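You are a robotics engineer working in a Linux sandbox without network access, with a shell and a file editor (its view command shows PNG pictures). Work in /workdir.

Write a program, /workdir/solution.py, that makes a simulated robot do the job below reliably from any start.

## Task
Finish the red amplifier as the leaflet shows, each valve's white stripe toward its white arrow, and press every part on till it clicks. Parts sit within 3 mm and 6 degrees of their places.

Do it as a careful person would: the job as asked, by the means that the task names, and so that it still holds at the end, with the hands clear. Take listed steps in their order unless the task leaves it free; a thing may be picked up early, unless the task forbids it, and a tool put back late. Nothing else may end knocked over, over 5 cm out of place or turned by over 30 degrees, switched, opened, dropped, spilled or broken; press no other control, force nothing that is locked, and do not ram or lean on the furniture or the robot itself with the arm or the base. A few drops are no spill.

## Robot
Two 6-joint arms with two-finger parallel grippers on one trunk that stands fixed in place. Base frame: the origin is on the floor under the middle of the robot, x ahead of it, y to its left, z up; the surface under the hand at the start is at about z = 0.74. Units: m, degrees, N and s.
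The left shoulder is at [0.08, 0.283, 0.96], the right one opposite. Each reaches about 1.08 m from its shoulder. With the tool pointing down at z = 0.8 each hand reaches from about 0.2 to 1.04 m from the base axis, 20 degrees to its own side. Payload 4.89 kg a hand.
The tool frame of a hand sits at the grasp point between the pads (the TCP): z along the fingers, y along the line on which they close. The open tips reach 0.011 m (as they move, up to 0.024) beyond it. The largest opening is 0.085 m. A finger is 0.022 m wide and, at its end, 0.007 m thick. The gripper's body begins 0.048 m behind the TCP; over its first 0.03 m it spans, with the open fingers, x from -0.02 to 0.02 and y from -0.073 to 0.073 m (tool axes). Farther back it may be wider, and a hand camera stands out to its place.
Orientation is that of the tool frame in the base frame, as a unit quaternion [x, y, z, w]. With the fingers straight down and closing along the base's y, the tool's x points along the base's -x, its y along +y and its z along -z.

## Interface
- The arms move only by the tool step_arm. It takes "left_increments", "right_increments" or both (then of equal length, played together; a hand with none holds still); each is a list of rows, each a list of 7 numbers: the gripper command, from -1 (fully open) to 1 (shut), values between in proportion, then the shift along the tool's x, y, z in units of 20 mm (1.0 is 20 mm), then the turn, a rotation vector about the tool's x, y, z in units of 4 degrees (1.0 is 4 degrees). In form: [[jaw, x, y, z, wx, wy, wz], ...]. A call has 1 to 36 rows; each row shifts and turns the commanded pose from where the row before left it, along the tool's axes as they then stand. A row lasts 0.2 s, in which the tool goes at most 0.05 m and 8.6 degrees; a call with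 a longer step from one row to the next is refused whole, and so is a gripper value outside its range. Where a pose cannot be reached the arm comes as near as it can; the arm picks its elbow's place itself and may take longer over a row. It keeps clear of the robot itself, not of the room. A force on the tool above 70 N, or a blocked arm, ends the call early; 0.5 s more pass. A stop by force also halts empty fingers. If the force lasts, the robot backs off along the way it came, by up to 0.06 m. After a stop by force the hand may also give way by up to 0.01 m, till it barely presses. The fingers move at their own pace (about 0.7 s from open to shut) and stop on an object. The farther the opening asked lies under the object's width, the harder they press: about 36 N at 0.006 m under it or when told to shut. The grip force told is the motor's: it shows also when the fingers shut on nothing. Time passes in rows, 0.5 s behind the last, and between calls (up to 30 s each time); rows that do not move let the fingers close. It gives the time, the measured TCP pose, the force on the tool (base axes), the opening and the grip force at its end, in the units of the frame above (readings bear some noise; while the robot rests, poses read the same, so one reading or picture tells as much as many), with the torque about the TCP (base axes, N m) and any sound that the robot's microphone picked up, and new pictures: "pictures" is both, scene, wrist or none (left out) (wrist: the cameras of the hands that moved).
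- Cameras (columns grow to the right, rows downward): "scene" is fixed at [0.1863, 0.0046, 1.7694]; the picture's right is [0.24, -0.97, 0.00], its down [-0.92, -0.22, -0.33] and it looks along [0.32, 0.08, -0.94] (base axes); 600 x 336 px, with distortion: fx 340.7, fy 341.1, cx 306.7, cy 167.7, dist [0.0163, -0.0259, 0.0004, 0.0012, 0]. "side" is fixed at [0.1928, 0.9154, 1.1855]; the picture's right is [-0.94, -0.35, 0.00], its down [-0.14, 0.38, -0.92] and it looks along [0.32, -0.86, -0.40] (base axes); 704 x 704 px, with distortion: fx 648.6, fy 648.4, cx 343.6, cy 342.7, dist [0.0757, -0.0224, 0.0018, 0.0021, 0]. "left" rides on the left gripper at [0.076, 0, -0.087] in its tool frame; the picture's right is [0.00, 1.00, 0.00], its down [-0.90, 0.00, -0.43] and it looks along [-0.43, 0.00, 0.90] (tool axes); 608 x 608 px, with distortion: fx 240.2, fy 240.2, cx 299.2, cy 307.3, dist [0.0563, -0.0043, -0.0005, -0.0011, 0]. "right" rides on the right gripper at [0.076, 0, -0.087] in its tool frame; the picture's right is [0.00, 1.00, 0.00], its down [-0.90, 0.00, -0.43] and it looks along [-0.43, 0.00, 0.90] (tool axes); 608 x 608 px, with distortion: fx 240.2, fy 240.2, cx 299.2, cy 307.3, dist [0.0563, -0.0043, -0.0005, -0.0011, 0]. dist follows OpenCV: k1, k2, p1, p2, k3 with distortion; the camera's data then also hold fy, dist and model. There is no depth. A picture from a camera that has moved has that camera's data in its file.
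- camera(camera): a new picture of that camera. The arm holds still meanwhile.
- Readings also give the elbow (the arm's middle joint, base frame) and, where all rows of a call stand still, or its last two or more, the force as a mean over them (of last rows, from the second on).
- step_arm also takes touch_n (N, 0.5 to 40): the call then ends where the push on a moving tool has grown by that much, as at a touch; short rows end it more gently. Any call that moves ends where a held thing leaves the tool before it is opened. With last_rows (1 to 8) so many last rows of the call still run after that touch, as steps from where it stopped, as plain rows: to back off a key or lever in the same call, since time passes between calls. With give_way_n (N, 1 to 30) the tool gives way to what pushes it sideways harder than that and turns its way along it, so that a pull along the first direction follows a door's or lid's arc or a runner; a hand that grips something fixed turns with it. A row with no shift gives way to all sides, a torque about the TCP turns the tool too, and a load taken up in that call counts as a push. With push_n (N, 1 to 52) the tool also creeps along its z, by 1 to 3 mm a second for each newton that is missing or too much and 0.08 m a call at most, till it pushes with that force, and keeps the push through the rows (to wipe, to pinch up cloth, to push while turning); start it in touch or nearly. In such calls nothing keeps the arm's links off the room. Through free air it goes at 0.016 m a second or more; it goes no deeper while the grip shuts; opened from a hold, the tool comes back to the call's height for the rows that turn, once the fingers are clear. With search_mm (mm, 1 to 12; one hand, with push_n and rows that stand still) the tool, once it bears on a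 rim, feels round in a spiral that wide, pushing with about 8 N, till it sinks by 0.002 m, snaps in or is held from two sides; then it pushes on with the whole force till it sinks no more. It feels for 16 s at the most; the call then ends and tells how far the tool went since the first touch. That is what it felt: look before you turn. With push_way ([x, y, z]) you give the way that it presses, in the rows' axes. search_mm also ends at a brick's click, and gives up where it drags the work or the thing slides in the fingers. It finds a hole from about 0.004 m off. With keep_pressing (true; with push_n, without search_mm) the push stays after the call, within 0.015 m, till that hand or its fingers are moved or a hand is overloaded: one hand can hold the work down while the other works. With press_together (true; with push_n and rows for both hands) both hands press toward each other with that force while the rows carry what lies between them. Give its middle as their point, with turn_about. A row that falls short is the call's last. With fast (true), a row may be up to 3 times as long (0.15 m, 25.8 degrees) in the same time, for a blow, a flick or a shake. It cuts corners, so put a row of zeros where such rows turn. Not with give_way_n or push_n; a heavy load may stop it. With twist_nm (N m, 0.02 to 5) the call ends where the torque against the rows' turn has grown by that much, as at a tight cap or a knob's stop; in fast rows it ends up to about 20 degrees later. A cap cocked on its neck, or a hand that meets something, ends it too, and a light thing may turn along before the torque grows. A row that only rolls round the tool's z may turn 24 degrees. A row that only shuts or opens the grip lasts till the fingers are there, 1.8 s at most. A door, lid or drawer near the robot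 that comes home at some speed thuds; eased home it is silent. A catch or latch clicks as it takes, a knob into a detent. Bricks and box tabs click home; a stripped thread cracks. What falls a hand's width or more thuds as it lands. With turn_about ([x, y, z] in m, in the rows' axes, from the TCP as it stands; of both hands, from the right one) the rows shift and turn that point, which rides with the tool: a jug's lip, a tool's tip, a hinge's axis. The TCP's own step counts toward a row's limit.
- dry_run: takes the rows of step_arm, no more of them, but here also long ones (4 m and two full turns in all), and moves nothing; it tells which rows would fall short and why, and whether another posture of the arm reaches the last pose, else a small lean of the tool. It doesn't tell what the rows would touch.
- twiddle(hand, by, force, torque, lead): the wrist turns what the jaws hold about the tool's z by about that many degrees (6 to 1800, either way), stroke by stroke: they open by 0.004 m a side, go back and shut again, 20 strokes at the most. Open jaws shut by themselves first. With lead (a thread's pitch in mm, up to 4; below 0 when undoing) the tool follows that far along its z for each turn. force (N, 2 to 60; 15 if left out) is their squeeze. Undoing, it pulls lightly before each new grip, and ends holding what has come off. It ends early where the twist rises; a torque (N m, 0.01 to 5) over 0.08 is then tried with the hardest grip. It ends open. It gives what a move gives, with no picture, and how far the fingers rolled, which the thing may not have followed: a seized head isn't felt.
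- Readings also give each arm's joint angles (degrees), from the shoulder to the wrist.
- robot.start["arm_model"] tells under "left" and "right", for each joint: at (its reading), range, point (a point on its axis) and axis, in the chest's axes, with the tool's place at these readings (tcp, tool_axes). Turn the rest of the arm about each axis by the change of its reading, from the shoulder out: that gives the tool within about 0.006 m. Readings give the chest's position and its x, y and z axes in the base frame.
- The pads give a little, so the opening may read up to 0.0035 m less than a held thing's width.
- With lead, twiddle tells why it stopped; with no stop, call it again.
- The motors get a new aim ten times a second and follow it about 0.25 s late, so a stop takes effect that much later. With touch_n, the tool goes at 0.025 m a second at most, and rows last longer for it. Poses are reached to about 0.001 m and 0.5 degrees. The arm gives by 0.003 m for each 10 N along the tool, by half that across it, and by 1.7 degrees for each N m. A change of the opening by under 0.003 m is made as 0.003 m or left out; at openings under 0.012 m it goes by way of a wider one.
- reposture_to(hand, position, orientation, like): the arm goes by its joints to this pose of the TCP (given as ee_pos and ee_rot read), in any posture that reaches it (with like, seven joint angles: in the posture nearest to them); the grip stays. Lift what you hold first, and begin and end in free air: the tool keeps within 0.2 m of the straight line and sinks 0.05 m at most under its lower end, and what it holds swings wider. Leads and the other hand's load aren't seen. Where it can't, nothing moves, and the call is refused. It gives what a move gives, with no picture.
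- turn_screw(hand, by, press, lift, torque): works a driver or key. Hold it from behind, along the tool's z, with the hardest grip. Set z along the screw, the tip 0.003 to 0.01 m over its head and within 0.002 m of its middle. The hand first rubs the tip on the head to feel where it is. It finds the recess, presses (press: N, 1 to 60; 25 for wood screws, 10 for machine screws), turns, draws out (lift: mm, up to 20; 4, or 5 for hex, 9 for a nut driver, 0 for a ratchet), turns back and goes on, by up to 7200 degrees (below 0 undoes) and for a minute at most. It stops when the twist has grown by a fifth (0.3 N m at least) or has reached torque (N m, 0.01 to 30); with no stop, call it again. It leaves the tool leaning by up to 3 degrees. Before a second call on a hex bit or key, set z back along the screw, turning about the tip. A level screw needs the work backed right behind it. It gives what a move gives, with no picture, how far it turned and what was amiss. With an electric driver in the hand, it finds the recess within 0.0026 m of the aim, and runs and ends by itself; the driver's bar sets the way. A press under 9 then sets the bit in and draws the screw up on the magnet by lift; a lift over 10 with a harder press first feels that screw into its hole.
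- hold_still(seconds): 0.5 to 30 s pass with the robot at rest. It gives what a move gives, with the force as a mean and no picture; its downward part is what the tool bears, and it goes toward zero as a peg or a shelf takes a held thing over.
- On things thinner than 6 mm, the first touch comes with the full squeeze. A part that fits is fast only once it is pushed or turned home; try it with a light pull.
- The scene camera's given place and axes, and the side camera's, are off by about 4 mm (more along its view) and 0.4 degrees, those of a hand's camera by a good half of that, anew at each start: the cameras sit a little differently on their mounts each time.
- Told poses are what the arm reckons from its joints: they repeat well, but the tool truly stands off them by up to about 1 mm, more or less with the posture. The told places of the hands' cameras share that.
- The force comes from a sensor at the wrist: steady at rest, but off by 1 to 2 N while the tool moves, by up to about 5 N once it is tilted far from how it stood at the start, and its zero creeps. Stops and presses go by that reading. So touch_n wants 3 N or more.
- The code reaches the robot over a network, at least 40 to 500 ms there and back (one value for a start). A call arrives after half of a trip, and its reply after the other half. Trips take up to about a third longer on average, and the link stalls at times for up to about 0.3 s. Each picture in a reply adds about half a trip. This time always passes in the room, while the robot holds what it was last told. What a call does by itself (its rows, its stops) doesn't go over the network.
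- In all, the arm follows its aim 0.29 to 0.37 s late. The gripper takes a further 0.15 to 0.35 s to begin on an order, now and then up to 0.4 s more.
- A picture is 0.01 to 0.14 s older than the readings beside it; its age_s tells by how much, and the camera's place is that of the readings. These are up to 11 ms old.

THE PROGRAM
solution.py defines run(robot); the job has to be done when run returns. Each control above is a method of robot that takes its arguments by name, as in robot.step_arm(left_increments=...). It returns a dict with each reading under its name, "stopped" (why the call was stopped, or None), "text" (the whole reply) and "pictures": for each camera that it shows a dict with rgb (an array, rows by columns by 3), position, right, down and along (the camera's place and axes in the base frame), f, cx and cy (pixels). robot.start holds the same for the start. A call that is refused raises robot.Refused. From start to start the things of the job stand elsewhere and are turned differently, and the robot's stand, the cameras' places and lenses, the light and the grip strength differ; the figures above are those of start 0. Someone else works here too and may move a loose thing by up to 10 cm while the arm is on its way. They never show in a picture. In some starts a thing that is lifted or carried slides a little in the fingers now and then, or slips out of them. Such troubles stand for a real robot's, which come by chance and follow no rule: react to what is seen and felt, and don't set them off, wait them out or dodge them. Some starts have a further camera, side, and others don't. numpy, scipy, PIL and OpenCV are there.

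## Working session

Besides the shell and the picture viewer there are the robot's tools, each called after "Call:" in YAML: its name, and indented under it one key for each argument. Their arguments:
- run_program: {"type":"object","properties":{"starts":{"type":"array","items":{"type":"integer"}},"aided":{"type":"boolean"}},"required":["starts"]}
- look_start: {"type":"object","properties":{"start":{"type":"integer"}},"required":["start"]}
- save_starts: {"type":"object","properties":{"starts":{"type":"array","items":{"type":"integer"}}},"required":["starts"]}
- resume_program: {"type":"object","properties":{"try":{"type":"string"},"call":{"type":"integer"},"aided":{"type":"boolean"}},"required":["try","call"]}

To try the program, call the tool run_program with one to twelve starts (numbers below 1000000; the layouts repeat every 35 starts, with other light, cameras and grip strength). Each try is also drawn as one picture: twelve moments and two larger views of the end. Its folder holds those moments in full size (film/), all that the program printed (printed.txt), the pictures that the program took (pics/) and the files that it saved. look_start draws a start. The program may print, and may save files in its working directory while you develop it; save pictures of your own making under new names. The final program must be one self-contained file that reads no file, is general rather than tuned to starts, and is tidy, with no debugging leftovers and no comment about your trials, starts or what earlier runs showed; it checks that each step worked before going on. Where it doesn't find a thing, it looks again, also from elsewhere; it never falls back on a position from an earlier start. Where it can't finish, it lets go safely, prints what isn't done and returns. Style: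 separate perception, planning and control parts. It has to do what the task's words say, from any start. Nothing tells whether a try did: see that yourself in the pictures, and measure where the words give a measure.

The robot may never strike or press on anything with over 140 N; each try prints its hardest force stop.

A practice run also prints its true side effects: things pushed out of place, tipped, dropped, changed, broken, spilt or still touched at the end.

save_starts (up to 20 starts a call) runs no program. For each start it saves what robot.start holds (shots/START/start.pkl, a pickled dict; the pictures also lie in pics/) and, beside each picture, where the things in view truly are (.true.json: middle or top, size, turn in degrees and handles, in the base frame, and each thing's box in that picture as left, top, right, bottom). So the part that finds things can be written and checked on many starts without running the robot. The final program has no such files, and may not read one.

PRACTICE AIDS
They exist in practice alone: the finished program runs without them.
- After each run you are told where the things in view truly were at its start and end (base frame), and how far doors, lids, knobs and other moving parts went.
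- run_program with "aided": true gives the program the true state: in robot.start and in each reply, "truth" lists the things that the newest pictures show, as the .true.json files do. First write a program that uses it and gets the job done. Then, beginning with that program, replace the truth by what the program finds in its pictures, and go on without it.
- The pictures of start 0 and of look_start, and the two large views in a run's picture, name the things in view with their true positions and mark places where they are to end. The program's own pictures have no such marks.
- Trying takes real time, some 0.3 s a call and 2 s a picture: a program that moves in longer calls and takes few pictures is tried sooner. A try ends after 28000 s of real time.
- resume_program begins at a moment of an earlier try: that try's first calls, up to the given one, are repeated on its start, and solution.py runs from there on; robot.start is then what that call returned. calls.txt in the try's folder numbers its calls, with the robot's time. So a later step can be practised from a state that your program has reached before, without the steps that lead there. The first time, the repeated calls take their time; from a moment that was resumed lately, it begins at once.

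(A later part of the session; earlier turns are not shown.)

```bash
cd /workdir/dev; ls; wc -l src/*; cat mk.sh; cat env.sh
```

```text
ac.py
base0.py
base1.py
calib.pkl
cams.py
coarse.pkl
d1.py
ds.py
e1.py
e2.py
e3.py
e4.py
e5.py
e6.py
e7.py
ed.py
env.sh
fA.pkl
feat.py
feat0.pkl
feat1.pkl
feat2.pkl
fit.py
fix.pkl
fix0.pkl
geo.py
hs.py
lib.py
mem.py
mine.py
mined0.pkl
mk.sh
mont.py
next
parts0.py
partsA.py
parts_new.py
parts_old.py
patch.pkl
patch0.pkl
pk.py
rp.py
sd.py
sl.py
src
src_bak1
src_bak2
src_bak3
src_old
st.py
t1.py
t10.py
t11.py
t12.py
t13.py
t14.py
t15.py
t16.py
t17.py
t18.py
t19.py
t2.py
t20.py
t21.py
t22.py
t23.py
t3.py
t30.py
t31.py
t32.py
t33.py
t34.py
t35.py
t36.py
t37.py
t38.py
t39.py
t4.py
t40.py
t41.py
t42.py
t43.py
t44.py
t45.py
t46.py
t47.py
t48.py
t5.py
t50.py
t51.py
t52.py
t53.py
t54.py
t55.py
t56.py
t57.py
t6.py
t7.py
t8.py
t9.py
tr0.log
tr1.log
tr1.py
tr2.log
tr2.py
true.pkl
true0.pkl
x1.py
x2.py
x3.py
x4.py
x5.py
x_data.py
x_log.py
   63 src/00_head.py
   41 src/05_pose.py
  113 src/10_shapes.py
  104 src/12_parts.py
  190 src/20_view.py
  268 src/22_match.py
   92 src/24_parts.py
  134 src/26_held.py
  104 src/28_bench.py
  128 src/30_body.py
   94 src/32_grasp.py
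  122 src/34_plan.py
  148 src/50_arm.py
  390 src/60_job.py
 1991 total
cd /workdir/dev; cat src/*.py "$@" > ../solution.py; python -c "import ast;ast.parse(open('/workdir/solution.py').read())"
export OMP_NUM_THREADS=1 OPENBLAS_NUM_THREADS=1 MALLOC_TRIM_THRESHOLD_=2000000000 MALLOC_MMAP_THRESHOLD_=1000000000
```

```bash
cd /workdir/dev; cat src/00_head* src/05_pose* src/10_shapes* src/12_parts*
```

```text
"""Finish the valve amplifier: valves, shields, knobs and the jack adapter, in the leaflet's order.

The file has four parts: the shapes of the things, perception, planning and control.
Lengths are in metres and angles in degrees, all in the base frame unless said otherwise.
"""
from copy import copy
from dataclasses import dataclass, replace
from functools import lru_cache
from itertools import cycle, groupby, islice, product

import cv2
import numpy as np
from scipy.ndimage import distance_transform_edt, gaussian_filter, gaussian_filter1d, map_coordinates
from scipy.optimize import least_squares
from scipy.spatial.transform import Rotation

MM = 0.001
UP = np.array([0.0, 0.0, 1.0])
ASKEW = np.array([0.61, 0.73, 0.31])    # a direction that no axis of interest takes
TABLE, TABLE_DEPTH = 0.74, 0.7
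HANDS = ("left", "right")
SIDE = {"left": 1, "right": -1}
OTHER = {"left": "right", "right": "left"}


def unit(v):
    v = np.asarray(v, float)
    return v / np.maximum(np.linalg.norm(v, axis=-1, keepdims=True), 1e-12)


def dot(a, b):
    return np.sum(a * b, axis=-1)


def turn(axis, angle):
    """Rotation matrices about axes by angles; both may be stacks."""
    return Rotation.from_rotvec(unit(axis) * np.radians(angle)[..., None]).as_matrix()


def frame(z, x):
    """Rotation matrices with the given z axis and an x axis as near to x as can be."""
    z, x = np.broadcast_arrays(unit(z), np.asarray(x, float))
    x = unit(x - z * dot(x, z)[..., None])
    return np.stack([x, np.cross(z, x), z], axis=-1)


def direction(bearing, lean=90.0):
    """Unit vectors that lean from straight up toward a bearing."""
    b, t = np.broadcast_arrays(np.radians(bearing), np.radians(lean))
    return np.stack([np.sin(t) * np.cos(b), np.sin(t) * np.sin(b), np.cos(t)], axis=-1)


def bearing_of(v):
    return np.degrees(np.arctan2(v[..., 1], v[..., 0]))


def angle_between(a, b):
    return np.degrees(np.arccos(np.clip(dot(unit(a), unit(b)), -1, 1)))


def wrap(angle):
    return (angle + 180) % 360 - 180

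class Placed:
    """What has a centre and a rotation. Both may be stacks."""

    @property
    def axis(self):
        return self.rotation[..., 2]

    def at(self, points):
        """Points given in its own frame, in the base frame."""
        points = np.asarray(points, float)
        return (self.centre if points.ndim == 1 else self.centre[..., None, :]) + points @ self.rotation.mT

    def local(self, points):
        return (points - self.centre) @ self.rotation

    def shifted(self, shift):
        return replace(self, centre=self.centre + shift)

    def ahead(self, distance):
        return self.shifted(self.axis * distance)

    def rolled(self, angle):
        return replace(self, rotation=self.rotation @ turn(UP, angle))

    def inverse(self):
        return Pose(-np.einsum("...ji,...j->...i", self.rotation, self.centre), self.rotation.mT)

    def __matmul__(self, inner):
        return replace(inner, centre=self.centre + np.einsum("...ij,...j->...i", self.rotation, inner.centre),
                       rotation=self.rotation @ inner.rotation)


@dataclass(eq=False)
class Pose(Placed):
    centre: np.ndarray
    rotation: np.ndarray

    def __getitem__(self, index):
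        return Pose(self.centre[index], self.rotation[index])



# ---------------------------------------------------------------------------------------------
# Shapes of the things. Their figures are given in mm, in each thing's own frame.
# A sample is a row: point, tangent, and the way along z that it must face to be seen (or zero).
# ---------------------------------------------------------------------------------------------

def line(a, b, n):
    a, b = np.array(a, float), np.array(b, float)
    return [[*(a + (b - a) * (i + 0.5) / n) * MM, *unit(b - a), 0] for i in range(n)]


def polygon(corners, z, n):
    return [s for a, b in zip(corners, [*corners[1:], corners[0]]) for s in line((*a, z), (*b, z), n)]


def rectangle(x0, x1, y0, y1, z, n):
    return polygon([(x0, y0), (x1, y0), (x1, y1), (x0, y1)], z, n)


def arc(centre, radius, n, span=(0, 360), facing=0):
    angles = span[0] + (np.arange(n) + 0.5) / n * (span[1] - span[0])
    return [[*(centre + radius * direction(a)) * MM, *direction(a + 90), facing] for a in angles]


def spots(xs, ys, zs, facing=0):
    return [[*np.multiply(point, MM), 0, 0, 0, facing] for point in product(xs, ys, zs)]


class Shape:
    """What a thing looks like and what room it takes.

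    A cue is (layer of the picture, weight seen side-on, weight seen along z, samples). A fixture is made of
    boxes (x0, x1, y0, y1, z0, z1). A round part has a radius and a length; its z runs from foot to head.
    """

    def __init__(self, name, cues, boxes=(), radius=0.0, length=0.0):
        self.name, self.radius, self.length = name, radius * MM, length * MM
        self.boxes = np.reshape(boxes, (-1, 3, 2)) * MM
        self.cues = {}
        for layer, side_on, end_on, samples in cues:
            rows = [[*sample, side_on / len(samples), end_on / len(samples)] for sample in samples]
            self.cues[layer] = np.float32([*self.cues.get(layer, []), *rows])


def fixture(name, edges, colours, boxes):
    return Shape(name, [(layer, weight, weight, samples) for layer, weight, samples in [("edge", 1.1, edges), *colours]],
                 boxes)


DECK, RIM = 43, 55.5
SOCKET_X, SOCKET_Y, CONTROL_Y = (-64, 0, 64), 7, -51

AMPLIFIER_OUTLINE = (
    rectangle(-105, 105, -90, 90, DECK, 20)
    + [s for x, y in product((-97, 97), (-82, 82)) for s in arc((x, y, 44.6), 2.5, 8)]
    + [s for x in SOCKET_X for s in polygon([(x, -10.3), (x - 4, -18.9), (x + 4, -18.9)], 43.3, 3)]
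    + [s for x in SOCKET_X for s in arc((x, SOCKET_Y, RIM), 13.1, 16)]
    + [s for x in SOCKET_X[:2] for s in arc((x, CONTROL_Y, 45.8), 6.35, 6, span=(-30, 330))]
    + arc((64, CONTROL_Y, 45.7), 8.7, 16))
AMPLIFIER_BOXES = [(-105, 105, -90, 90, 0, DECK), (-78, 78, 48, 88, 0, 88), (-77, 77, -6, 20, 0, RIM),
                   (-72, 72, -58, -44, 0, 57)]
AMPLIFIER = fixture("amplifier", AMPLIFIER_OUTLINE,
                    [("red", 1.0, spots((-92, -32, 32, 92), (-62, -25, 25), [DECK])),
                     ("red", -0.5, spots((-60, -20, 20, 60), (60, 72), [88]))], AMPLIFIER_BOXES)
AMPLIFIER_EDGES = fixture("amplifier", AMPLIFIER_OUTLINE, [], AMPLIFIER_BOXES)


def board(name, x, y, z, edges, colours=(), boxes=()):
    around = spots((-x - 12, x + 12), (-70, 0, 70), [z]) + spots((-40, 0, 40), (-y - 12, y + 12), [z])
    return fixture(name, rectangle(-x, x, -y, y, z, 16) + edges,
                   [("wood", 0.7, spots(np.linspace(8 - x, x - 8, 4), np.linspace(8 - y, y - 8, 5), [z])),
                    ("wood", -0.7, around), *colours], [(-x, x, -y, y, 0, z), *boxes])


VALVE_BOARD = board("valve board", 70, 105, 14, [s for y in (-70, 0, 70) for s in arc((-35, y, 14), 7, 6)])
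KNOB_BOARD = board("knob board", 60, 100, 10, rectangle(-20, 20, 50, 90, 42, 5),
                   [("gold", 0.25, spots((-3, 3), (67, 73), [55]))], [(-20, 20, 50, 90, 0, 42)])


def leaflet():
    """A card that leans back by 30 degrees. Its origin lies under its lowest middle picture."""
    lean = turn([1, 0, 0], 60)

    def on_card(samples):
        return [[*(lean @ s[:3] - [0, 0.02, 0]), *(lean @ s[3:6]), 0] for s in samples]

    return fixture("leaflet", on_card(rectangle(-210, 210, 3, 305, 0, 16) + rectangle(96, 175.5, 14, 82, 0, 5)),
                   [("red", 1, on_card(spots((-150, -125, -15, 10, 120, 145), (28, 115, 203), [0]))),
                    ("red", -1, on_card(spots((-195, -70, 75, 195), (28, 115, 203), [0])))],
                   [(-210, 210, z * 0.577 - 21, 175, 0, z + 19) for z in range(0, 265, 19)])


LEAFLET = leaflet()


# A round part is drawn as seen from its +x side.

def flanks(radius, z0, z1, n, taper=0.0):
    return [s for side in (-1, 1) for s in line((0, side * radius, z0), (0, side * (radius - taper), z1), n)]


def hatch(x, half_width, count, z0, z1, n):
    return [s for y in np.linspace(-half_width, half_width, count) for s in line((x, y, z0), (x, y, z1), n)]


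def near_arcs(radius, zs, n):
    return [s for z in zs for s in arc((0, 0, z), radius, n, (-75, 75))]


def far_arc(radius, z, n):
    return arc((0, 0, z), radius, n, (90, 270), np.sign(z))


def valve(name, length):
    h = length / 2
    plate = np.linspace(22 - h, h - 19, 4)
    return Shape(name, [
        ("edge", 0.40, 0.40, flanks(10.5, 8 - h, h - 8, 8)),
        ("edge", 0.77, 0.22, flanks(10.3, h - 7.5, h - 3, 2, 2.5) + flanks(7.8, h - 3, h, 2, 5.5)),
        ("edge", 0.33, 0.30, near_arcs(10, [h - 7.5], 6)),
        ("edge", 0.03, 0.89, far_arc(10.3, h - 7.5, 6)),
        ("edge", 0.33, 0.28, flanks(6.3, 19 - h, h - 16, 4)),
        ("edge", 0.35, 0.08, flanks(5.8, 1 - h, 17 - h, 3)),
        ("edge", 0.15, -0.05, flanks(2, 1 - h, 17 - h, 3)),
        ("edge", 0.71, 0.42, near_arcs(10, [7 - h], 6)),
        ("edge", 0.36, -0.01, near_arcs(6, [-h], 4)),
        ("edge", 0.52, 0.26, near_arcs(9.3, [19 - h], 4)),
        ("edge", 0.34, 0.10, near_arcs(10.5, [20 - h], 6)),
        ("edge", -0.28, -0.17, near_arcs(9, plate, 2)),
        ("edge", 0.42, 0.21, hatch(9, 7, 5, 21 - h, h - 8, 4)),
        ("edge", -0.22, -0.15, flanks(10.5, -h - 16, -h - 3, 2) + flanks(6, -h - 16, -h - 3, 2)),
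        ("edge", -0.26, -0.03, flanks(10.5, h - 3, h + 2, 2)),
        ("bright line", 0.26, -0.08, near_arcs(9.3, [18 - h], 6)),
        ("bright line", 0.19, 0.25, near_arcs(9.3, [h - 15], 6)),
        ("bright line", 0.60, 0.23, flanks(5.5, 1 - h, 17 - h, 3) + flanks(2, 1 - h, 17 - h, 3)),
        ("dark line", 0.31, 0.16, hatch(3, 6, 7, -h, 7 - h, 2)),
        ("dark", 0.08, 0.21, spots([2], (-5, 0, 5), (h - 6, h - 3))),
        ("dark", -0.24, -0.24, spots([0], (-3, 3), (4 - h, 9 - h, 14 - h))),
        ("stark", 0.31, 0.21, spots([2], (-4, 0, 4), (h - 12, h - 7, h - 3))),
        ("stark", -0.28, 0.12, spots([0], (-4, 4), (h + 6, h + 12))),
        ("stark", -0.18, -0.02, spots([0], (-4, 4), (-h - 5, -h - 10))),
        ("white", 0.21, -0.12, spots([9], (-6, -2, 2, 6), np.linspace(22 - h, h - 8, 3))),
        ("white", 0.22, 0.12, spots([7], (-4, 0, 4), [h - 4])),
        ("white", -0.31, -0.27, spots([9], (-6, -2, 2, 6), (8 - h, 14 - h))),
        ("white", -0.39, -0.18, spots([0], (-17, 17), plate) + spots([0], (-4, 4), (h + 10, -h - 7))),
        ("busy", 0.57, 0.45, spots([0], (-4, 4), (4 - h, 12 - h))),
        ("busy", 0.47, 0.50, spots([0], (-4, 4), (h - 12, h - 4))),
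        ("busy", 0.58, 0.51, spots([0], (-4, 4), plate)),
        ("busy", -0.38, -0.11, spots([0], (-20, 20), plate) + spots([0], (-4, 4), (h + 13, -h - 10))),
        ("busy", -0.28, 0.24, spots([0], (-4, 4), (h + 6, h + 10))),
        ("tinted", -0.48, -0.03, spots([0], (-3, 3), plate)),
        ("seen", -1.25, -1.01, spots([0], [0], (-h, -h / 3, h / 3, h))),
    ], radius=10.5, length=length)


def shield(name, length):
    h = length / 2
    plain = np.linspace(17 - h, h - 14, 4)
    return Shape(name, [
        ("edge", 0.43, 0.33, flanks(16, -h, h, 10)),
        ("edge", 0.50, 0.33, near_arcs(16, [h], 8)),
        ("edge", 0.09, 0.16, far_arc(16, h, 8)),
        ("edge", 0.40, 0.27, near_arcs(16, [-h], 8)),
        ("edge", 0.07, 0.10, far_arc(16, -h, 8)),
        ("edge", 0.18, 0.24, arc((0, 0, h), 5.5, 6, facing=1)),
        ("edge", -0.25, -0.04, near_arcs(16, plain, 3)),
        ("edge", 0.28, 0.06, line((15, -5, 14 - h), (15, -5, h - 11), 3) + line((15, 5, 14 - h), (15, 5, h - 11), 3)),
        ("edge", -0.30, -0.17, flanks(16, h + 3, h + 16, 2) + flanks(16, -h - 16, -h - 3, 2)),
        ("dark line", 0.45, 0.20, near_arcs(16, [12.5 - h], 6)),
        ("dark line", 0.42, 0.23, near_arcs(16, (h - 6.2, h - 9.3), 6)),
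        ("dark line", -0.46, -0.14, near_arcs(16, (5 - h, 8 - h), 4)),
        ("dark line", -0.29, -0.07, near_arcs(16, [h - 14], 6)),
        ("bright line", 0.02, -0.01, near_arcs(16, [h - 7.7], 6)),
        ("pale", 0.18, 0.06, spots([15], (-6, 0, 6), np.linspace(4 - h, h - 3, 4))),
        ("tinted", -0.11, 0.02, spots([15], (-6, 0, 6), np.linspace(4 - h, h - 3, 4))),
        ("dark", 0.11, 0.16, spots((-2, 2), [0], [h], 1)),
        ("dark", 0.11, 0.18, spots((-7, 7), (-7, 7), [-h], -1)),
        ("dark", -0.20, -0.15, spots((-7, 7), (-7, 7), [h], 1)),
        ("busy", 0.14, 0.07, spots([15], (-5, 5), (h - 8, 12 - h))),
        ("busy", 0.06, 0.03, spots([0], (-25, 25), plain)),
        ("seen", -0.62, -0.44, spots([0], (-14, 14), (-h, 0, h))),
    ], radius=16, length=length)


def knob(name, radius, colour):
    inner = (-0.45 * radius, 0.45 * radius)
    return Shape(name, [
        ("edge", 0.44, 0.40, flanks(radius, -9, 9, 5)),
        ("edge", 0.54, 0.49, near_arcs(radius, [9], 10)),
        ("edge", 0.46, 0.60, far_arc(radius, 9, 10)),
        ("edge", 0.44, 0.40, near_arcs(radius, [-9], 10)),
        ("edge", 0.14, 0.18, far_arc(radius, -9, 10)),
        ("edge", 0.13, 0.11, arc((0, 0, -9), 4, 8, facing=-1)),
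        ("edge", -0.07, -0.14, arc((0, 0, 9), 4, 8, facing=1)),
        (colour, 0.23, 0.20, spots(inner, inner, [7])),
        (colour, -0.04, -0.08, spots([0.8 * radius], inner, (-4, 4))),
        ("tinted", -0.13, -0.15, spots(inner, inner, [7])),
        ("busy", -0.17, -0.35, spots((-3, 3), (-3, 3), [9], 1)),
        ("busy", 0.00, 0.02, spots((-3, 3), (-3, 3), [-9], -1)),
        ("seen", -0.47, -0.51, spots((-radius, radius), (-radius, radius), [0])),
    ], radius=radius, length=18)


SHORT_VALVE, TALL_VALVE = valve("short valve", 49), valve("tall valve", 71)
SHORT_SHIELD, TALL_SHIELD = shield("short shield", 50), shield("tall shield", 72)
VOLUME_KNOB, TONE_KNOB = knob("volume knob", 17, "pale"), knob("tone knob", 12, "dark")
JACK = Shape("jack adapter", [
    ("edge", 0.8, 0.8, flanks(6.3, 4, 27, 6) + near_arcs(6.3, [27], 10) + far_arc(6.3, 27, 10)),
    ("edge", 0.3, 0.0, flanks(3.2, -24, 2, 5) + near_arcs(6.3, [4], 4)),
    ("edge", -0.2, 0.0, flanks(6.3, -12, 1, 3) + flanks(6.3, 30, 40, 3)),
    ("edge", 0.1, 0.1, arc((0, 0, 27), 1.8, 6, facing=1)),
    ("gold", 0.5, 0.5, spots([3], (-3, 3), (8, 14, 20))),
    ("gold", -0.3, -0.3, spots([0], (-11, 11), (8, 20))),
    ("seen", -0.3, -0.3, spots([0], [0], (4, 27))),
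], radius=6.3, length=54)
VALVES, SHIELDS, KNOBS = (SHORT_VALVE, TALL_VALVE), (SHORT_SHIELD, TALL_SHIELD), (VOLUME_KNOB, TONE_KNOB)
KIT = [SHORT_VALVE, TALL_VALVE, TALL_VALVE, SHORT_SHIELD, TALL_SHIELD, TALL_SHIELD, VOLUME_KNOB, TONE_KNOB, JACK]
```

```bash
cd /workdir/dev; cat src/20_view* src/22_match*
```

```text
# ---------------------------------------------------------------------------------------------
# Perception
# ---------------------------------------------------------------------------------------------

CLEAR_ROWS = 338    # a hand camera sees past the open fingers down to this row
LINES = ("edge", "dark line", "bright line")
COLOURS = ("red", "wood", "tinted", "pale", "dark", "white", "brown", "gold")


class View:
    """One undistorted, white-balanced picture with its camera's pose and its edge and colour maps."""

    def __init__(self, picture, mount=np.zeros(6), rows=CLEAR_ROWS):
        self.lens = np.array([[picture["f"], 0, picture["cx"]],
                              [0, picture.get("fy", picture["f"]), picture["cy"]], [0, 0, 1]])
        axes = np.array([picture["right"], picture["down"], picture["along"]], float).T
        self.told = np.array(picture["position"], float), Rotation.from_matrix(axes).as_matrix()
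        self.set_mount(mount)
        rgb = np.ascontiguousarray(picture["rgb"])
        dist = np.array(picture.get("dist", np.zeros(5)), float)
        maps = cv2.initUndistortRectifyMap(self.lens, dist, None, self.lens, (rgb.shape[1], rows), cv2.CV_32FC1)
        self.rgb = self.balance(cv2.remap(rgb.astype(np.float32), *maps, cv2.INTER_CUBIC).clip(0, 255))
        inside = cv2.remap(np.ones(rgb.shape[:2], np.float32), *maps, cv2.INTER_LINEAR) > 0.999
        self.valid = cv2.erode(np.float32(inside), np.ones((7, 7)), borderValue=0)
        self.layers = {}

    def set_mount(self, mount):
        """Correct the told pose by a shift (m) and a turn (rad) in the camera's own axes."""
        eye, axes = self.told
        self.eye = eye + axes @ mount[:3]
        self.axes = axes @ Rotation.from_rotvec(mount[3:]).as_matrix()
        self.matrix = self.lens @ self.axes.T

    @staticmethod
    def balance(rgb):
        """Scale the channels so that the commonest pale colour, the table's, is a middle grey."""
        small = cv2.resize(rgb, None, fx=0.25, fy=0.25, interpolation=cv2.INTER_AREA).reshape(-1, 3) + 1
        tint = np.log(small[:, ::2] / small[:, 1:2])
        pale = (small[:, 1] > 50) & (small.max(1) < 240)
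        centre = np.zeros(2)
        for radius in (0.25, 0.15, 0.08, 0.05):
            near = pale & (np.linalg.norm(tint - centre, axis=1) < radius)
            if near.sum() < 50:
                return rgb
            centre = np.median(tint[near], axis=0)
        gain = 150 / np.clip(np.percentile(small[near, 1], 70), 80, 200)
        even = rgb * np.float32(gain * np.exp([-centre[0], 0, -centre[1]]))
        glare = np.clip((rgb - 235) / 15, 0, 1)
        return even + glare * (even.max(-1, keepdims=True) - even)

    def without(self, things):
        """This view with the parts of the picture that show the given things blanked out."""
        rows, columns = np.mgrid[1.5:self.valid.shape[0]:4, 1.5:self.valid.shape[1]:4]
        points = self.cast(columns + 1j * rows, TABLE + MM)
        back, free = unit(self.eye - points), np.ones(rows.shape, bool)
        for _ in range(8):
            gap = clearance(points, things)
            free &= gap > 3 * MM
            points += back * np.clip(gap, 8 * MM, 0.04)[..., None]
        return self.masked(cv2.resize(np.float32(free), self.valid.shape[::-1]) > 0.5)

    def masked(self, keep):
        view = copy(self)
        view.valid, view.layers = self.valid * keep, {"slope": self.layer("slope")}
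        return view

    def of_hand(self, tool, fingers):
        """This view in a gripper's tool frame. A finger that stands in front gives no marks, and takes none away."""
        view = copy(self)
        view.told = tool.local(self.eye), tool.rotation.T @ self.axes
        view.set_mount(np.zeros(6))
        keep = np.ones(self.valid.shape, np.uint8)
        for corners in fingers:
            if unit(view.eye)[1] * np.sign(corners[0, 1]) > 0.3:
                pixels = view.project(corners)
                cv2.fillConvexPoly(keep, cv2.convexHull(np.int32([pixels.real + 0.5, pixels.imag + 0.5]).T), 0)
        view = view.masked(keep)
        view.layers["seen"] = self.valid
        return view

    def project(self, points):
        """Pixels of points, as complex numbers: column + 1j * row."""
        q = (points - self.eye) @ self.matrix.T
        depth = np.maximum(q[..., 2], 1e-3)
        return (q[..., 0] + 1j * q[..., 1]) / depth

    def cast(self, pixels, height):
        """Where the rays through pixels meet the level plane at a height."""
        ray = np.stack([pixels.real, pixels.imag, np.ones(np.shape(pixels))], -1) @ np.linalg.inv(self.matrix).T
        return self.eye + ray * ((height - self.eye[2]) / np.minimum(ray[..., 2], -1e-3))[..., None]

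    def read(self, layer, pixels):
        """A layer's values at pixels; zero outside the picture."""
        image = self.layer(layer)
        flat = np.ravel(pixels).astype(np.complex64)
        grid = np.resize(flat, (flat.size // 1024 + 1, 1024)).view(np.float32).reshape(-1, 1024, 2)
        values = cv2.remap(image, grid, None, cv2.INTER_LINEAR)
        return values.reshape(-1, *image.shape[2:])[:flat.size].reshape(np.shape(pixels) + image.shape[2:])

    def edge_at(self, points, tangents):
        """How plainly edges run through points along their tangents: up to 1, and below 0 if they run across."""
        pixels = self.project(points)
        along = (self.project(points + MM * tangents) - pixels) ** 2
        edge = self.read(("blurred", "edge", 0.6), pixels)
        return -(edge[..., 0] * along.real + edge[..., 1] * along.imag) / (np.abs(along) + 1e-9)

    def layer(self, name):
        if name not in self.layers:
            kind, *arguments = name if isinstance(name, tuple) else (name,)
            image = self.colour(kind) if kind in COLOURS else getattr(self, "make_" + kind.replace(" ", "_"))(*arguments)
            self.layers[name] = np.float32(image * (self.valid[..., None] if image.ndim == 3 else self.valid))
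        return self.layers[name]

    def make_seen(self):
        return self.valid

    def make_clear(self):
        return self.valid

    def make_light(self):
        return self.rgb.min(-1)

    def make_stark(self):
        """How much lighter or darker each pixel is than the ground round it."""
        light = cv2.GaussianBlur(self.rgb, (0, 0), 0.8).max(-1).clip(0, 255)
        ground = cv2.medianBlur(np.uint8(light), 61)
        return np.clip((np.abs(np.log((light + 10) / (ground + 10.0))) - 0.08) / 0.4, 0, 1)

    def make_slope(self):
        """Gradient of lightness and of two tints, in units of the picture's grain: 3 x (dx, dy)."""
        r, g, b = np.log(self.rgb + 25).transpose(2, 0, 1)
        slopes = []
        for channel, blur, floor in (((r + 2 * g + b) / 4, 0.7, 0.012), (r - g, 1.1, 0.012), (g - b, 1.1, 0.012)):
            smooth = cv2.GaussianBlur(channel, (0, 0), blur)
            dx, dy = cv2.Scharr(smooth, -1, 1, 0) / 32, cv2.Scharr(smooth, -1, 0, 1) / 32
            grain = np.median(np.hypot(dx, dy)[self.valid > 0])
            slopes += [d / np.hypot(floor, 2.5 * grain) for d in (dx, dy)]
        return np.dstack(slopes)

    def make_edge(self):
        """Thinned edges as vectors of doubled angle, of length 0 (faint) to 1 (plain)."""
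        slope = self.layer("slope")
        doubled = ((slope[..., 0::2] + 1j * slope[..., 1::2]) ** 2).sum(-1)
        size = np.abs(doubled) + 1e-6
        across = np.sqrt(doubled / size)
        columns, rows = np.meshgrid(*(np.arange(n, dtype=np.float32) for n in size.shape[::-1]))
        beside = [cv2.remap(size, columns + k * across.real, rows + k * across.imag, cv2.INTER_LINEAR)
                  for k in (-1.5, 1.5)]
        crest = np.clip(2 * (size - np.maximum(*beside)) / size + 0.5, 0, 1)
        sharp = np.maximum(size - np.minimum(*beside), 0)
        edge = doubled / size * crest * sharp / (sharp + 1)
        return np.dstack([edge.real, edge.imag])

    def make_dark_line(self, sign=1):
        """Thin dark lines, in the same form as the edges."""
        dx, dy = sign * self.layer("slope")[..., :2].transpose(2, 0, 1)
        xx, yy, xy = (cv2.Scharr(d, -1, *order) / 32 for d, order in ((dx, (1, 0)), (dy, (0, 1)), (dx, (0, 1))))
        doubled = xx - yy + 2j * xy
        depth = np.maximum(np.minimum(np.abs(doubled), xx + yy) - 0.5 * np.hypot(dx, dy), 0) ** 2
        lines = doubled / (np.abs(doubled) + 1e-6) * depth / (depth + 0.5)
        return np.dstack([lines.real, lines.imag])

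    def make_bright_line(self):
        return self.make_dark_line(-1)

    def make_blurred(self, kind, blur):
        marks = cv2.GaussianBlur(self.layer(kind), (0, 0), blur) * np.hypot(1, 1.5 * blur)
        return marks / np.maximum(np.linalg.norm(marks, axis=-1, keepdims=True), 1)

    def make_busy(self):
        return cv2.GaussianBlur(np.linalg.norm(self.layer(("blurred", "edge", 1.0)), axis=-1) ** 2, (0, 0), 2)

    def colour(self, name):
        """How well each pixel has the colour of that name, from 0 to 1."""
        r, g, b = np.log(cv2.GaussianBlur(self.rgb, (0, 0), 0.8) + 10).transpose(2, 0, 1)

        def above(value, low, high):
            return np.clip((value - low) / (high - low), 0, 1)

        tinted = above(np.hypot(r - g, g - b), 0.1, 0.22)
        return {"red": lambda: above(r - g, 0.1, 0.3) * above(r - g - 2 * np.abs(g - b), 0, 0.15),
                "wood": lambda: above(g - b, 0.09, 0.18) * above(r - g, -0.1, -0.04) * above(g - b - r + g, -0.1, 0),
                "white": lambda: (1 - tinted) * above(g - cv2.blur(g, (41, 41)), 0.1, 0.35),
                "brown": lambda: above(r - b, 0.1, 0.25) * above(-r, -4.9, -4.7) * above(g - b, 0, 0.05),
                "gold": lambda: above(g - b - np.abs(r - g) / 2, 0.35, 0.6),
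                "tinted": lambda: tinted,
                "pale": lambda: (1 - tinted) * above(g, 4.2, 4.6),
                "dark": lambda: above(-np.maximum(r, g), -4.9, -4.3)}[name]()


@dataclass(eq=False)
class Thing(Placed):
    """A shape at a place. For a round part only the z axis of the rotation counts."""
    shape: Shape
    centre: np.ndarray
    rotation: np.ndarray
    score: float = 0.0

    def distance(self, points):
        """Signed distance of points from the thing's solid body."""
        p = self.local(points)
        if self.shape.radius:
            return box_distance(np.stack([np.hypot(p[..., 0], p[..., 1]) - self.shape.radius,
                                          np.abs(p[..., 2]) - self.shape.length / 2], -1))
        return np.min([box_distance(np.maximum(box[:, 0] - p, p - box[:, 1])) for box in self.shape.boxes], axis=0)


class Patch:
    """An area of a level grid, as a solid that stands `height` over the table."""

    def __init__(self, grid, area, height):
        self.corner, self.step, self.top = grid[0, 0, :2], grid[1, 0, 0] - grid[0, 0, 0], TABLE + height
        self.gap = np.where(area, 0.5 - distance_transform_edt(area), distance_transform_edt(~area) - 0.5) * self.step
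        self.gap += not area.any()

    def distance(self, points):
        cells = np.moveaxis((points[..., :2] - self.corner) / self.step, -1, 0)
        gap = map_coordinates(self.gap, cells.reshape(2, -1), order=1, mode="nearest").reshape(cells.shape[1:])
        return box_distance(np.stack([gap, points[..., 2] - self.top], -1))


def box_distance(excess):
    return np.linalg.norm(np.maximum(excess, 0), axis=-1) + np.minimum(excess.max(-1), 0)


def clearance(points, things):
    return np.min([np.full(np.shape(points)[:-1], 1.0)] + [thing.distance(points) for thing in things], axis=0)


BLURS = np.array([0.6, 1.0, 1.6, 2.5, 4.0, 6.0])


def match(shape, views, centres, rotations, slack, stride=1):
    """How well the views bear out each of a stack of poses, with marks allowed to be `slack` off."""
    total, sight = np.zeros(len(centres)), np.zeros(len(centres))
    for view in views:
        index = np.flatnonzero(view.read("seen", view.project(centres)) + (not shape.radius))
        for chunk in np.array_split(index, len(index) // 4000 + 1) if len(index) else []:
            score, trust = match_view(shape, view, centres[chunk], rotations[chunk], slack, stride)
            total[chunk] += trust * score
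            sight[chunk] += trust
    return total / (sight + (0.6 if shape.radius else 0.3))


def match_view(shape, view, centres, rotations, slack, stride):
    """Scores of poses in one view, and the trust that this view deserves for each."""
    offset = view.eye - centres
    distance = np.linalg.norm(offset, axis=1)
    axes = frame(rotations[:, :, 2], offset + 1e-6) if shape.radius else rotations
    matrix, origin = np.float32(view.matrix @ axes), np.float32(-offset @ view.matrix.T)
    eye = np.float32(np.einsum("ni,nij->nj", offset, axes))
    blur = BLURS[np.argmin(np.abs(np.log(BLURS * np.median(distance) / (slack * view.lens[0, 0]))))]

    def pixels_of(points):
        x, y, z = (matrix[:, k] @ np.float32(points.T) + origin[:, k, None] for k in range(3))
        return (x + 1j * y) / np.maximum(z, 1e-3)

    sight = np.float32(unit(eye))
    scores = seen = 0
    for layer, samples in shape.cues.items():
        every = stride if len(samples) > 8 * stride else 1
        points, tangents, facing, weights = np.split(samples[every // 2::every], [3, 6, 7], axis=1)
        pixels = pixels_of(points)
        if layer in LINES:
            x, y, z = (matrix[:, k] @ tangents.T for k in range(3))
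            along = (x + 1j * y - pixels * z) ** 2
            marks = view.read(("blurred", layer, blur), pixels)
            values = -(marks[..., 0] * along.real + marks[..., 1] * along.imag) / (np.abs(along) + 1e-9)
            values *= np.sqrt(np.maximum(1 - (sight @ tangents.T) ** 2, 0))
        else:
            values = view.read(layer, pixels)
        scores += every * (values * (eye[:, 2:] * facing.T >= points[:, 2] * facing.T)) @ weights
        if layer == "edge":
            seen = view.read("seen", pixels).mean(1)
    end_on = sight[:, 2] ** 2
    trust = np.maximum(2.5 * seen - 1.5, 0) if shape.radius else seen    # a part counts only where most of it shows
    return (scores[:, 0] * (1 - end_on) + scores[:, 1] * end_on) / np.maximum(seen, 0.1), trust ** 2 / distance


def score_of(thing, views, slack=MM):
    return match(thing.shape, views, thing.centre[None], thing.rotation[None], slack)[0]


def refine(things, views, spread, sway, rounds=12, slack=None, free=False):
    """Improve poses of one shape by a narrowing random search.

    They shift by about `spread` and turn by about `sway`: on the level, or if `free` in every way.
    """
    shape, count, tries = things[0].shape, len(things), 60 if free else 30
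    centres, rotations = np.array([t.centre for t in things]), np.array([t.rotation for t in things])
    random = np.random.default_rng(0)
    for scale in np.geomspace(1, 0.12, rounds):
        shift, twist = random.normal(size=(2, count, tries, 3)) * scale
        shift[:, 0] = twist[:, 0] = 0
        if not free:
            shift[..., 2] = twist[..., :2] = 0
        tried = centres[:, None] + shift * spread
        turned = Rotation.from_rotvec(twist.reshape(-1, 3) * sway, degrees=True).as_matrix()
        turned = turned.reshape(count, tries, 3, 3) @ rotations[:, None]
        scores = match(shape, views, tried.reshape(-1, 3), turned.reshape(-1, 3, 3),
                       max(spread * scale * 0.8, slack or 0.5 * MM)).reshape(count, tries)
        best = np.arange(count), scores.argmax(1)
        centres, rotations = tried[best], turned[best]
    return [Thing(shape, c, r, s) for c, r, s in zip(centres, rotations, scores[best])]


def best_apart(scores, centres, count, gap):
    """Indices of the best few poses that lie at least `gap` from each other."""
    scores, chosen = np.array(scores, float), []
    while len(chosen) < count and np.isfinite(scores).any():
        chosen.append(int(scores.argmax()))
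        scores[np.linalg.norm(centres - centres[chosen[-1]], axis=-1) < gap] = -np.inf
    return chosen


def level_grid(step, height, middle=(0.6, 0.0), half=(0.45, 0.75)):
    xs, ys = (np.arange(m - h, m + h, step) for m, h in zip(middle, half))
    return np.stack([*np.meshgrid(xs, ys, indexing="ij"), np.full((len(xs), len(ys)), height)], -1)


def top_map(views, layer, grid):
    """A layer's mean over the views, as it lies on a level grid."""
    pixels = [view.project(grid) for view in views]
    seen = sum(view.read("seen", p) for view, p in zip(views, pixels))
    return sum(view.read(layer, p) for view, p in zip(views, pixels)) / np.maximum(seen, 0.5)


def find_room(views):
    """The area beyond the table, and the wall behind it.

    The table is the rectangle with the most pale top and the least brown floor in it.
    """
    step = 5 * MM
    grid = level_grid(step, TABLE)
    floorlike = top_map(views, "brown", grid) - 0.4 * top_map(views, "pale", grid) - 0.1 * top_map(views, "seen", grid)

    def outside(bearing):
        depths = [np.int32((2 + grid @ direction(bearing + 90 * side)) / step + 0.5) for side in range(4)]
        cuts = np.array([depth < np.median(depth[floorlike < -0.3]) - 0.1 / step for depth in depths])
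        for side in [0, 1, 2, 3] * 2:
            cuts[side] = False
            gains = np.cumsum(np.bincount(depths[side].ravel(), (floorlike * ~cuts.any(0)).ravel()))
            cuts[side] = (depths[side] <= gains.argmax()) & (gains.max() > 100)
        return cuts.any(0)

    ahead = max(range(-45, 45), key=lambda bearing: floorlike[outside(bearing)].sum())
    floor, depth = outside(ahead), grid @ direction(ahead)
    wall = depth > depth[~floor].min() + TABLE_DEPTH
    return Patch(grid, floor | wall, 0), Patch(grid, wall, 2)


def find_clutter(views):
    """Other work that stands on the table, from views in which all known things are blanked out."""
    grid = level_grid(6 * MM, TABLE)
    area = np.uint8(top_map(views, "tinted", grid + 0.01 * UP) > 0.5)
    for operation, size in ((cv2.MORPH_OPEN, 3), (cv2.MORPH_CLOSE, 7), (cv2.MORPH_OPEN, 11)):
        area = cv2.morphologyEx(area, operation, np.ones((size, size)))
    return Patch(grid, area > 0, 0.04)


def find_litter(views):
    """Wherever the table is not bare."""
    grid = level_grid(6 * MM, TABLE)
    marks = top_map(views, "busy", grid) + top_map(views, "tinted", grid) + 1 - top_map(views, "seen", grid)
    return Patch(grid, cv2.blur(marks, (3, 3)) > 0.15, 0.01)


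def find_fixture(shape, views, floor, colour, height, size, known=()):
    """The best pose of an upright thing, sought around the free squares that have most of its colour."""
    step = 0.012
    grid = level_grid(step, TABLE)
    share = top_map(views, colour, grid + height * UP) * (clearance(grid, known) > 0.02)
    share *= floor.distance(grid) > 0
    share, grid = cv2.blur(share, (round(size / step) | 1,) * 2).ravel(), grid.reshape(-1, 3)
    peaks = grid[best_apart(share, grid, 6 if known else 2, size)]
    places = grid[np.linalg.norm(grid[:, None] - peaks, axis=-1).min(1) < 0.045]
    yaws = turn(UP, np.arange(0, 360, 10.0))
    centres, rotations = np.repeat(places, len(yaws), 0), np.tile(yaws, (len(places), 1, 1))

    def oddness(centre, rotation):    # the kit stands around the amplifier, and the leaflet faces it
        away = centre - known[0].centre if known else np.zeros(3)
        faces_away = (shape is LEAFLET) * (dot(away, rotation[..., 1]) < 0)
        return 3 * np.maximum(np.linalg.norm(away, axis=-1) - 0.36, 0) + faces_away

    scores = match(shape, views, centres, rotations, 8 * MM, 3) - oddness(centres, rotations)
    seeds = best_apart(scores, np.hstack([centres, 0.1 * rotations[:, :, 0]]), 10, 0.03)
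    found = refine([Thing(shape, centres[i], rotations[i]) for i in seeds], views, 7 * MM, 4, slack=2 * MM)
    found += [replace(turned, score=score_of(turned, views, 2 * MM)) for turned in (thing.rolled(180.0) for thing in found)]
    return max(found, key=lambda thing: thing.score - oddness(thing.centre, thing.rotation))


def snap_to_edges(view, points, tangents, reach):
    """For edge samples: the nearest like edge within `reach` pixels, the normal and the edge's strength."""
    pixels = view.project(points)
    normal = 1j * (view.project(points + 1e-4 * tangents) - pixels)
    normal /= np.abs(normal) + 1e-12
    steps = np.arange(-reach - 0.5, reach + 0.6, 0.5)
    slope = view.read("slope", pixels[:, None] + steps * normal[:, None])
    along = (slope[..., 0::2] + 1j * slope[..., 1::2]) / normal[:, None, None]
    size = np.sqrt(np.maximum(np.sum(along.real ** 2 - along.imag ** 2, -1), 0))
    before, middle, after = size[:, :-2], size[:, 1:-1], size[:, 2:]
    strength = middle / (middle + 2) * (middle > before) * (middle >= after)
    pick = np.arange(len(points)), np.argmax(strength * np.exp(-0.5 * (steps[1:-1] / reach) ** 2), 1)
    vertex = 0.25 * (before - after)[pick] / np.minimum((before - 2 * middle + after)[pick], -1e-6)
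    found = pixels + (steps[1:-1][pick[1]] + vertex.clip(-0.5, 0.5)) * normal
    return found, normal, strength[pick] * view.read("seen", pixels)


def plain_edges(view, amplifier):
    """Points and tangents of the amplifier's edges that neither its transformer hides nor a side wall confounds."""
    points, tangents = np.split(AMPLIFIER.cues["edge"][:, :6], 2, axis=1)
    sight = unit(amplifier.local(view.eye) - points)
    hidden = amplifier.distance(amplifier.at(points + sight * np.linspace(0.02, 0.06, 9)[:, None, None])).min(0) < 2 * MM
    walled = np.isclose(points[:, 2], DECK * MM) & (dot(sight, np.cross(tangents, UP)) > -0.02)
    return points[~hidden & ~walled], tangents[~hidden & ~walled]


def agreement(view, amplifier):
    """How well the amplifier's edges show where they should; a middling value if the view holds few of them."""
    points, tangents = plain_edges(view, amplifier)
    points, tangents = amplifier.at(points), tangents @ amplifier.rotation.T
    return (view.edge_at(points, tangents).sum() + 7) / (view.read("seen", view.project(points)).sum() + 15)


def fit_amplifier(amplifier, views, calibrate=False):
    """Fit the amplifier's pose to its edges; if asked, also the camera's seat on its mount.

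    The first view has to show it whole. The score tells how well the edges agree in the worst view.
    """
    scale = np.array([MM, MM, 2 * MM] + [np.radians(0.1)] * 3)

    def posed(x):
        if calibrate:
            for view in views:
                view.set_mount(x[3:] * scale)
        return Thing(AMPLIFIER, amplifier.centre + [x[0] * MM, x[1] * MM, 0], turn(UP, x[2]) @ amplifier.rotation)

    x = np.zeros(9 if calibrate else 3)
    seeds = [replace(amplifier, shape=AMPLIFIER_EDGES)] * 5
    guesses = [max(refine(seeds, [view], 4 * MM, 1), key=lambda guess: agreement(view, guess))
               for view in views[:None if calibrate else 1]]
    edges = [plain_edges(view, amplifier) for view in views]
    for reach in (3, 2.5, 2, 1.5, 1.5):
        snaps = [snap_to_edges(view, guess.at(points), tangents @ guess.rotation.T, reach)
                 for view, guess, (points, tangents) in zip(views, cycle(guesses), edges)]

        def misfit(x):
            thing = posed(x)
            gaps = np.concatenate([((view.project(thing.at(points)) - found) / normal).real * strength
                                   for view, (points, _), (found, normal, strength) in zip(views, edges, snaps)])
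            return np.append(gaps / (1 + (gaps / (0.25 * reach)) ** 2) ** 0.35, 0.2 * x[3:])

        x = least_squares(misfit, x, max_nfev=20).x
        guesses = [posed(x)]
    thing = posed(x)
    thing.score = min(agreement(view, thing) for view in views)
    return thing, x[3:] * scale[:len(x) - 3]
```

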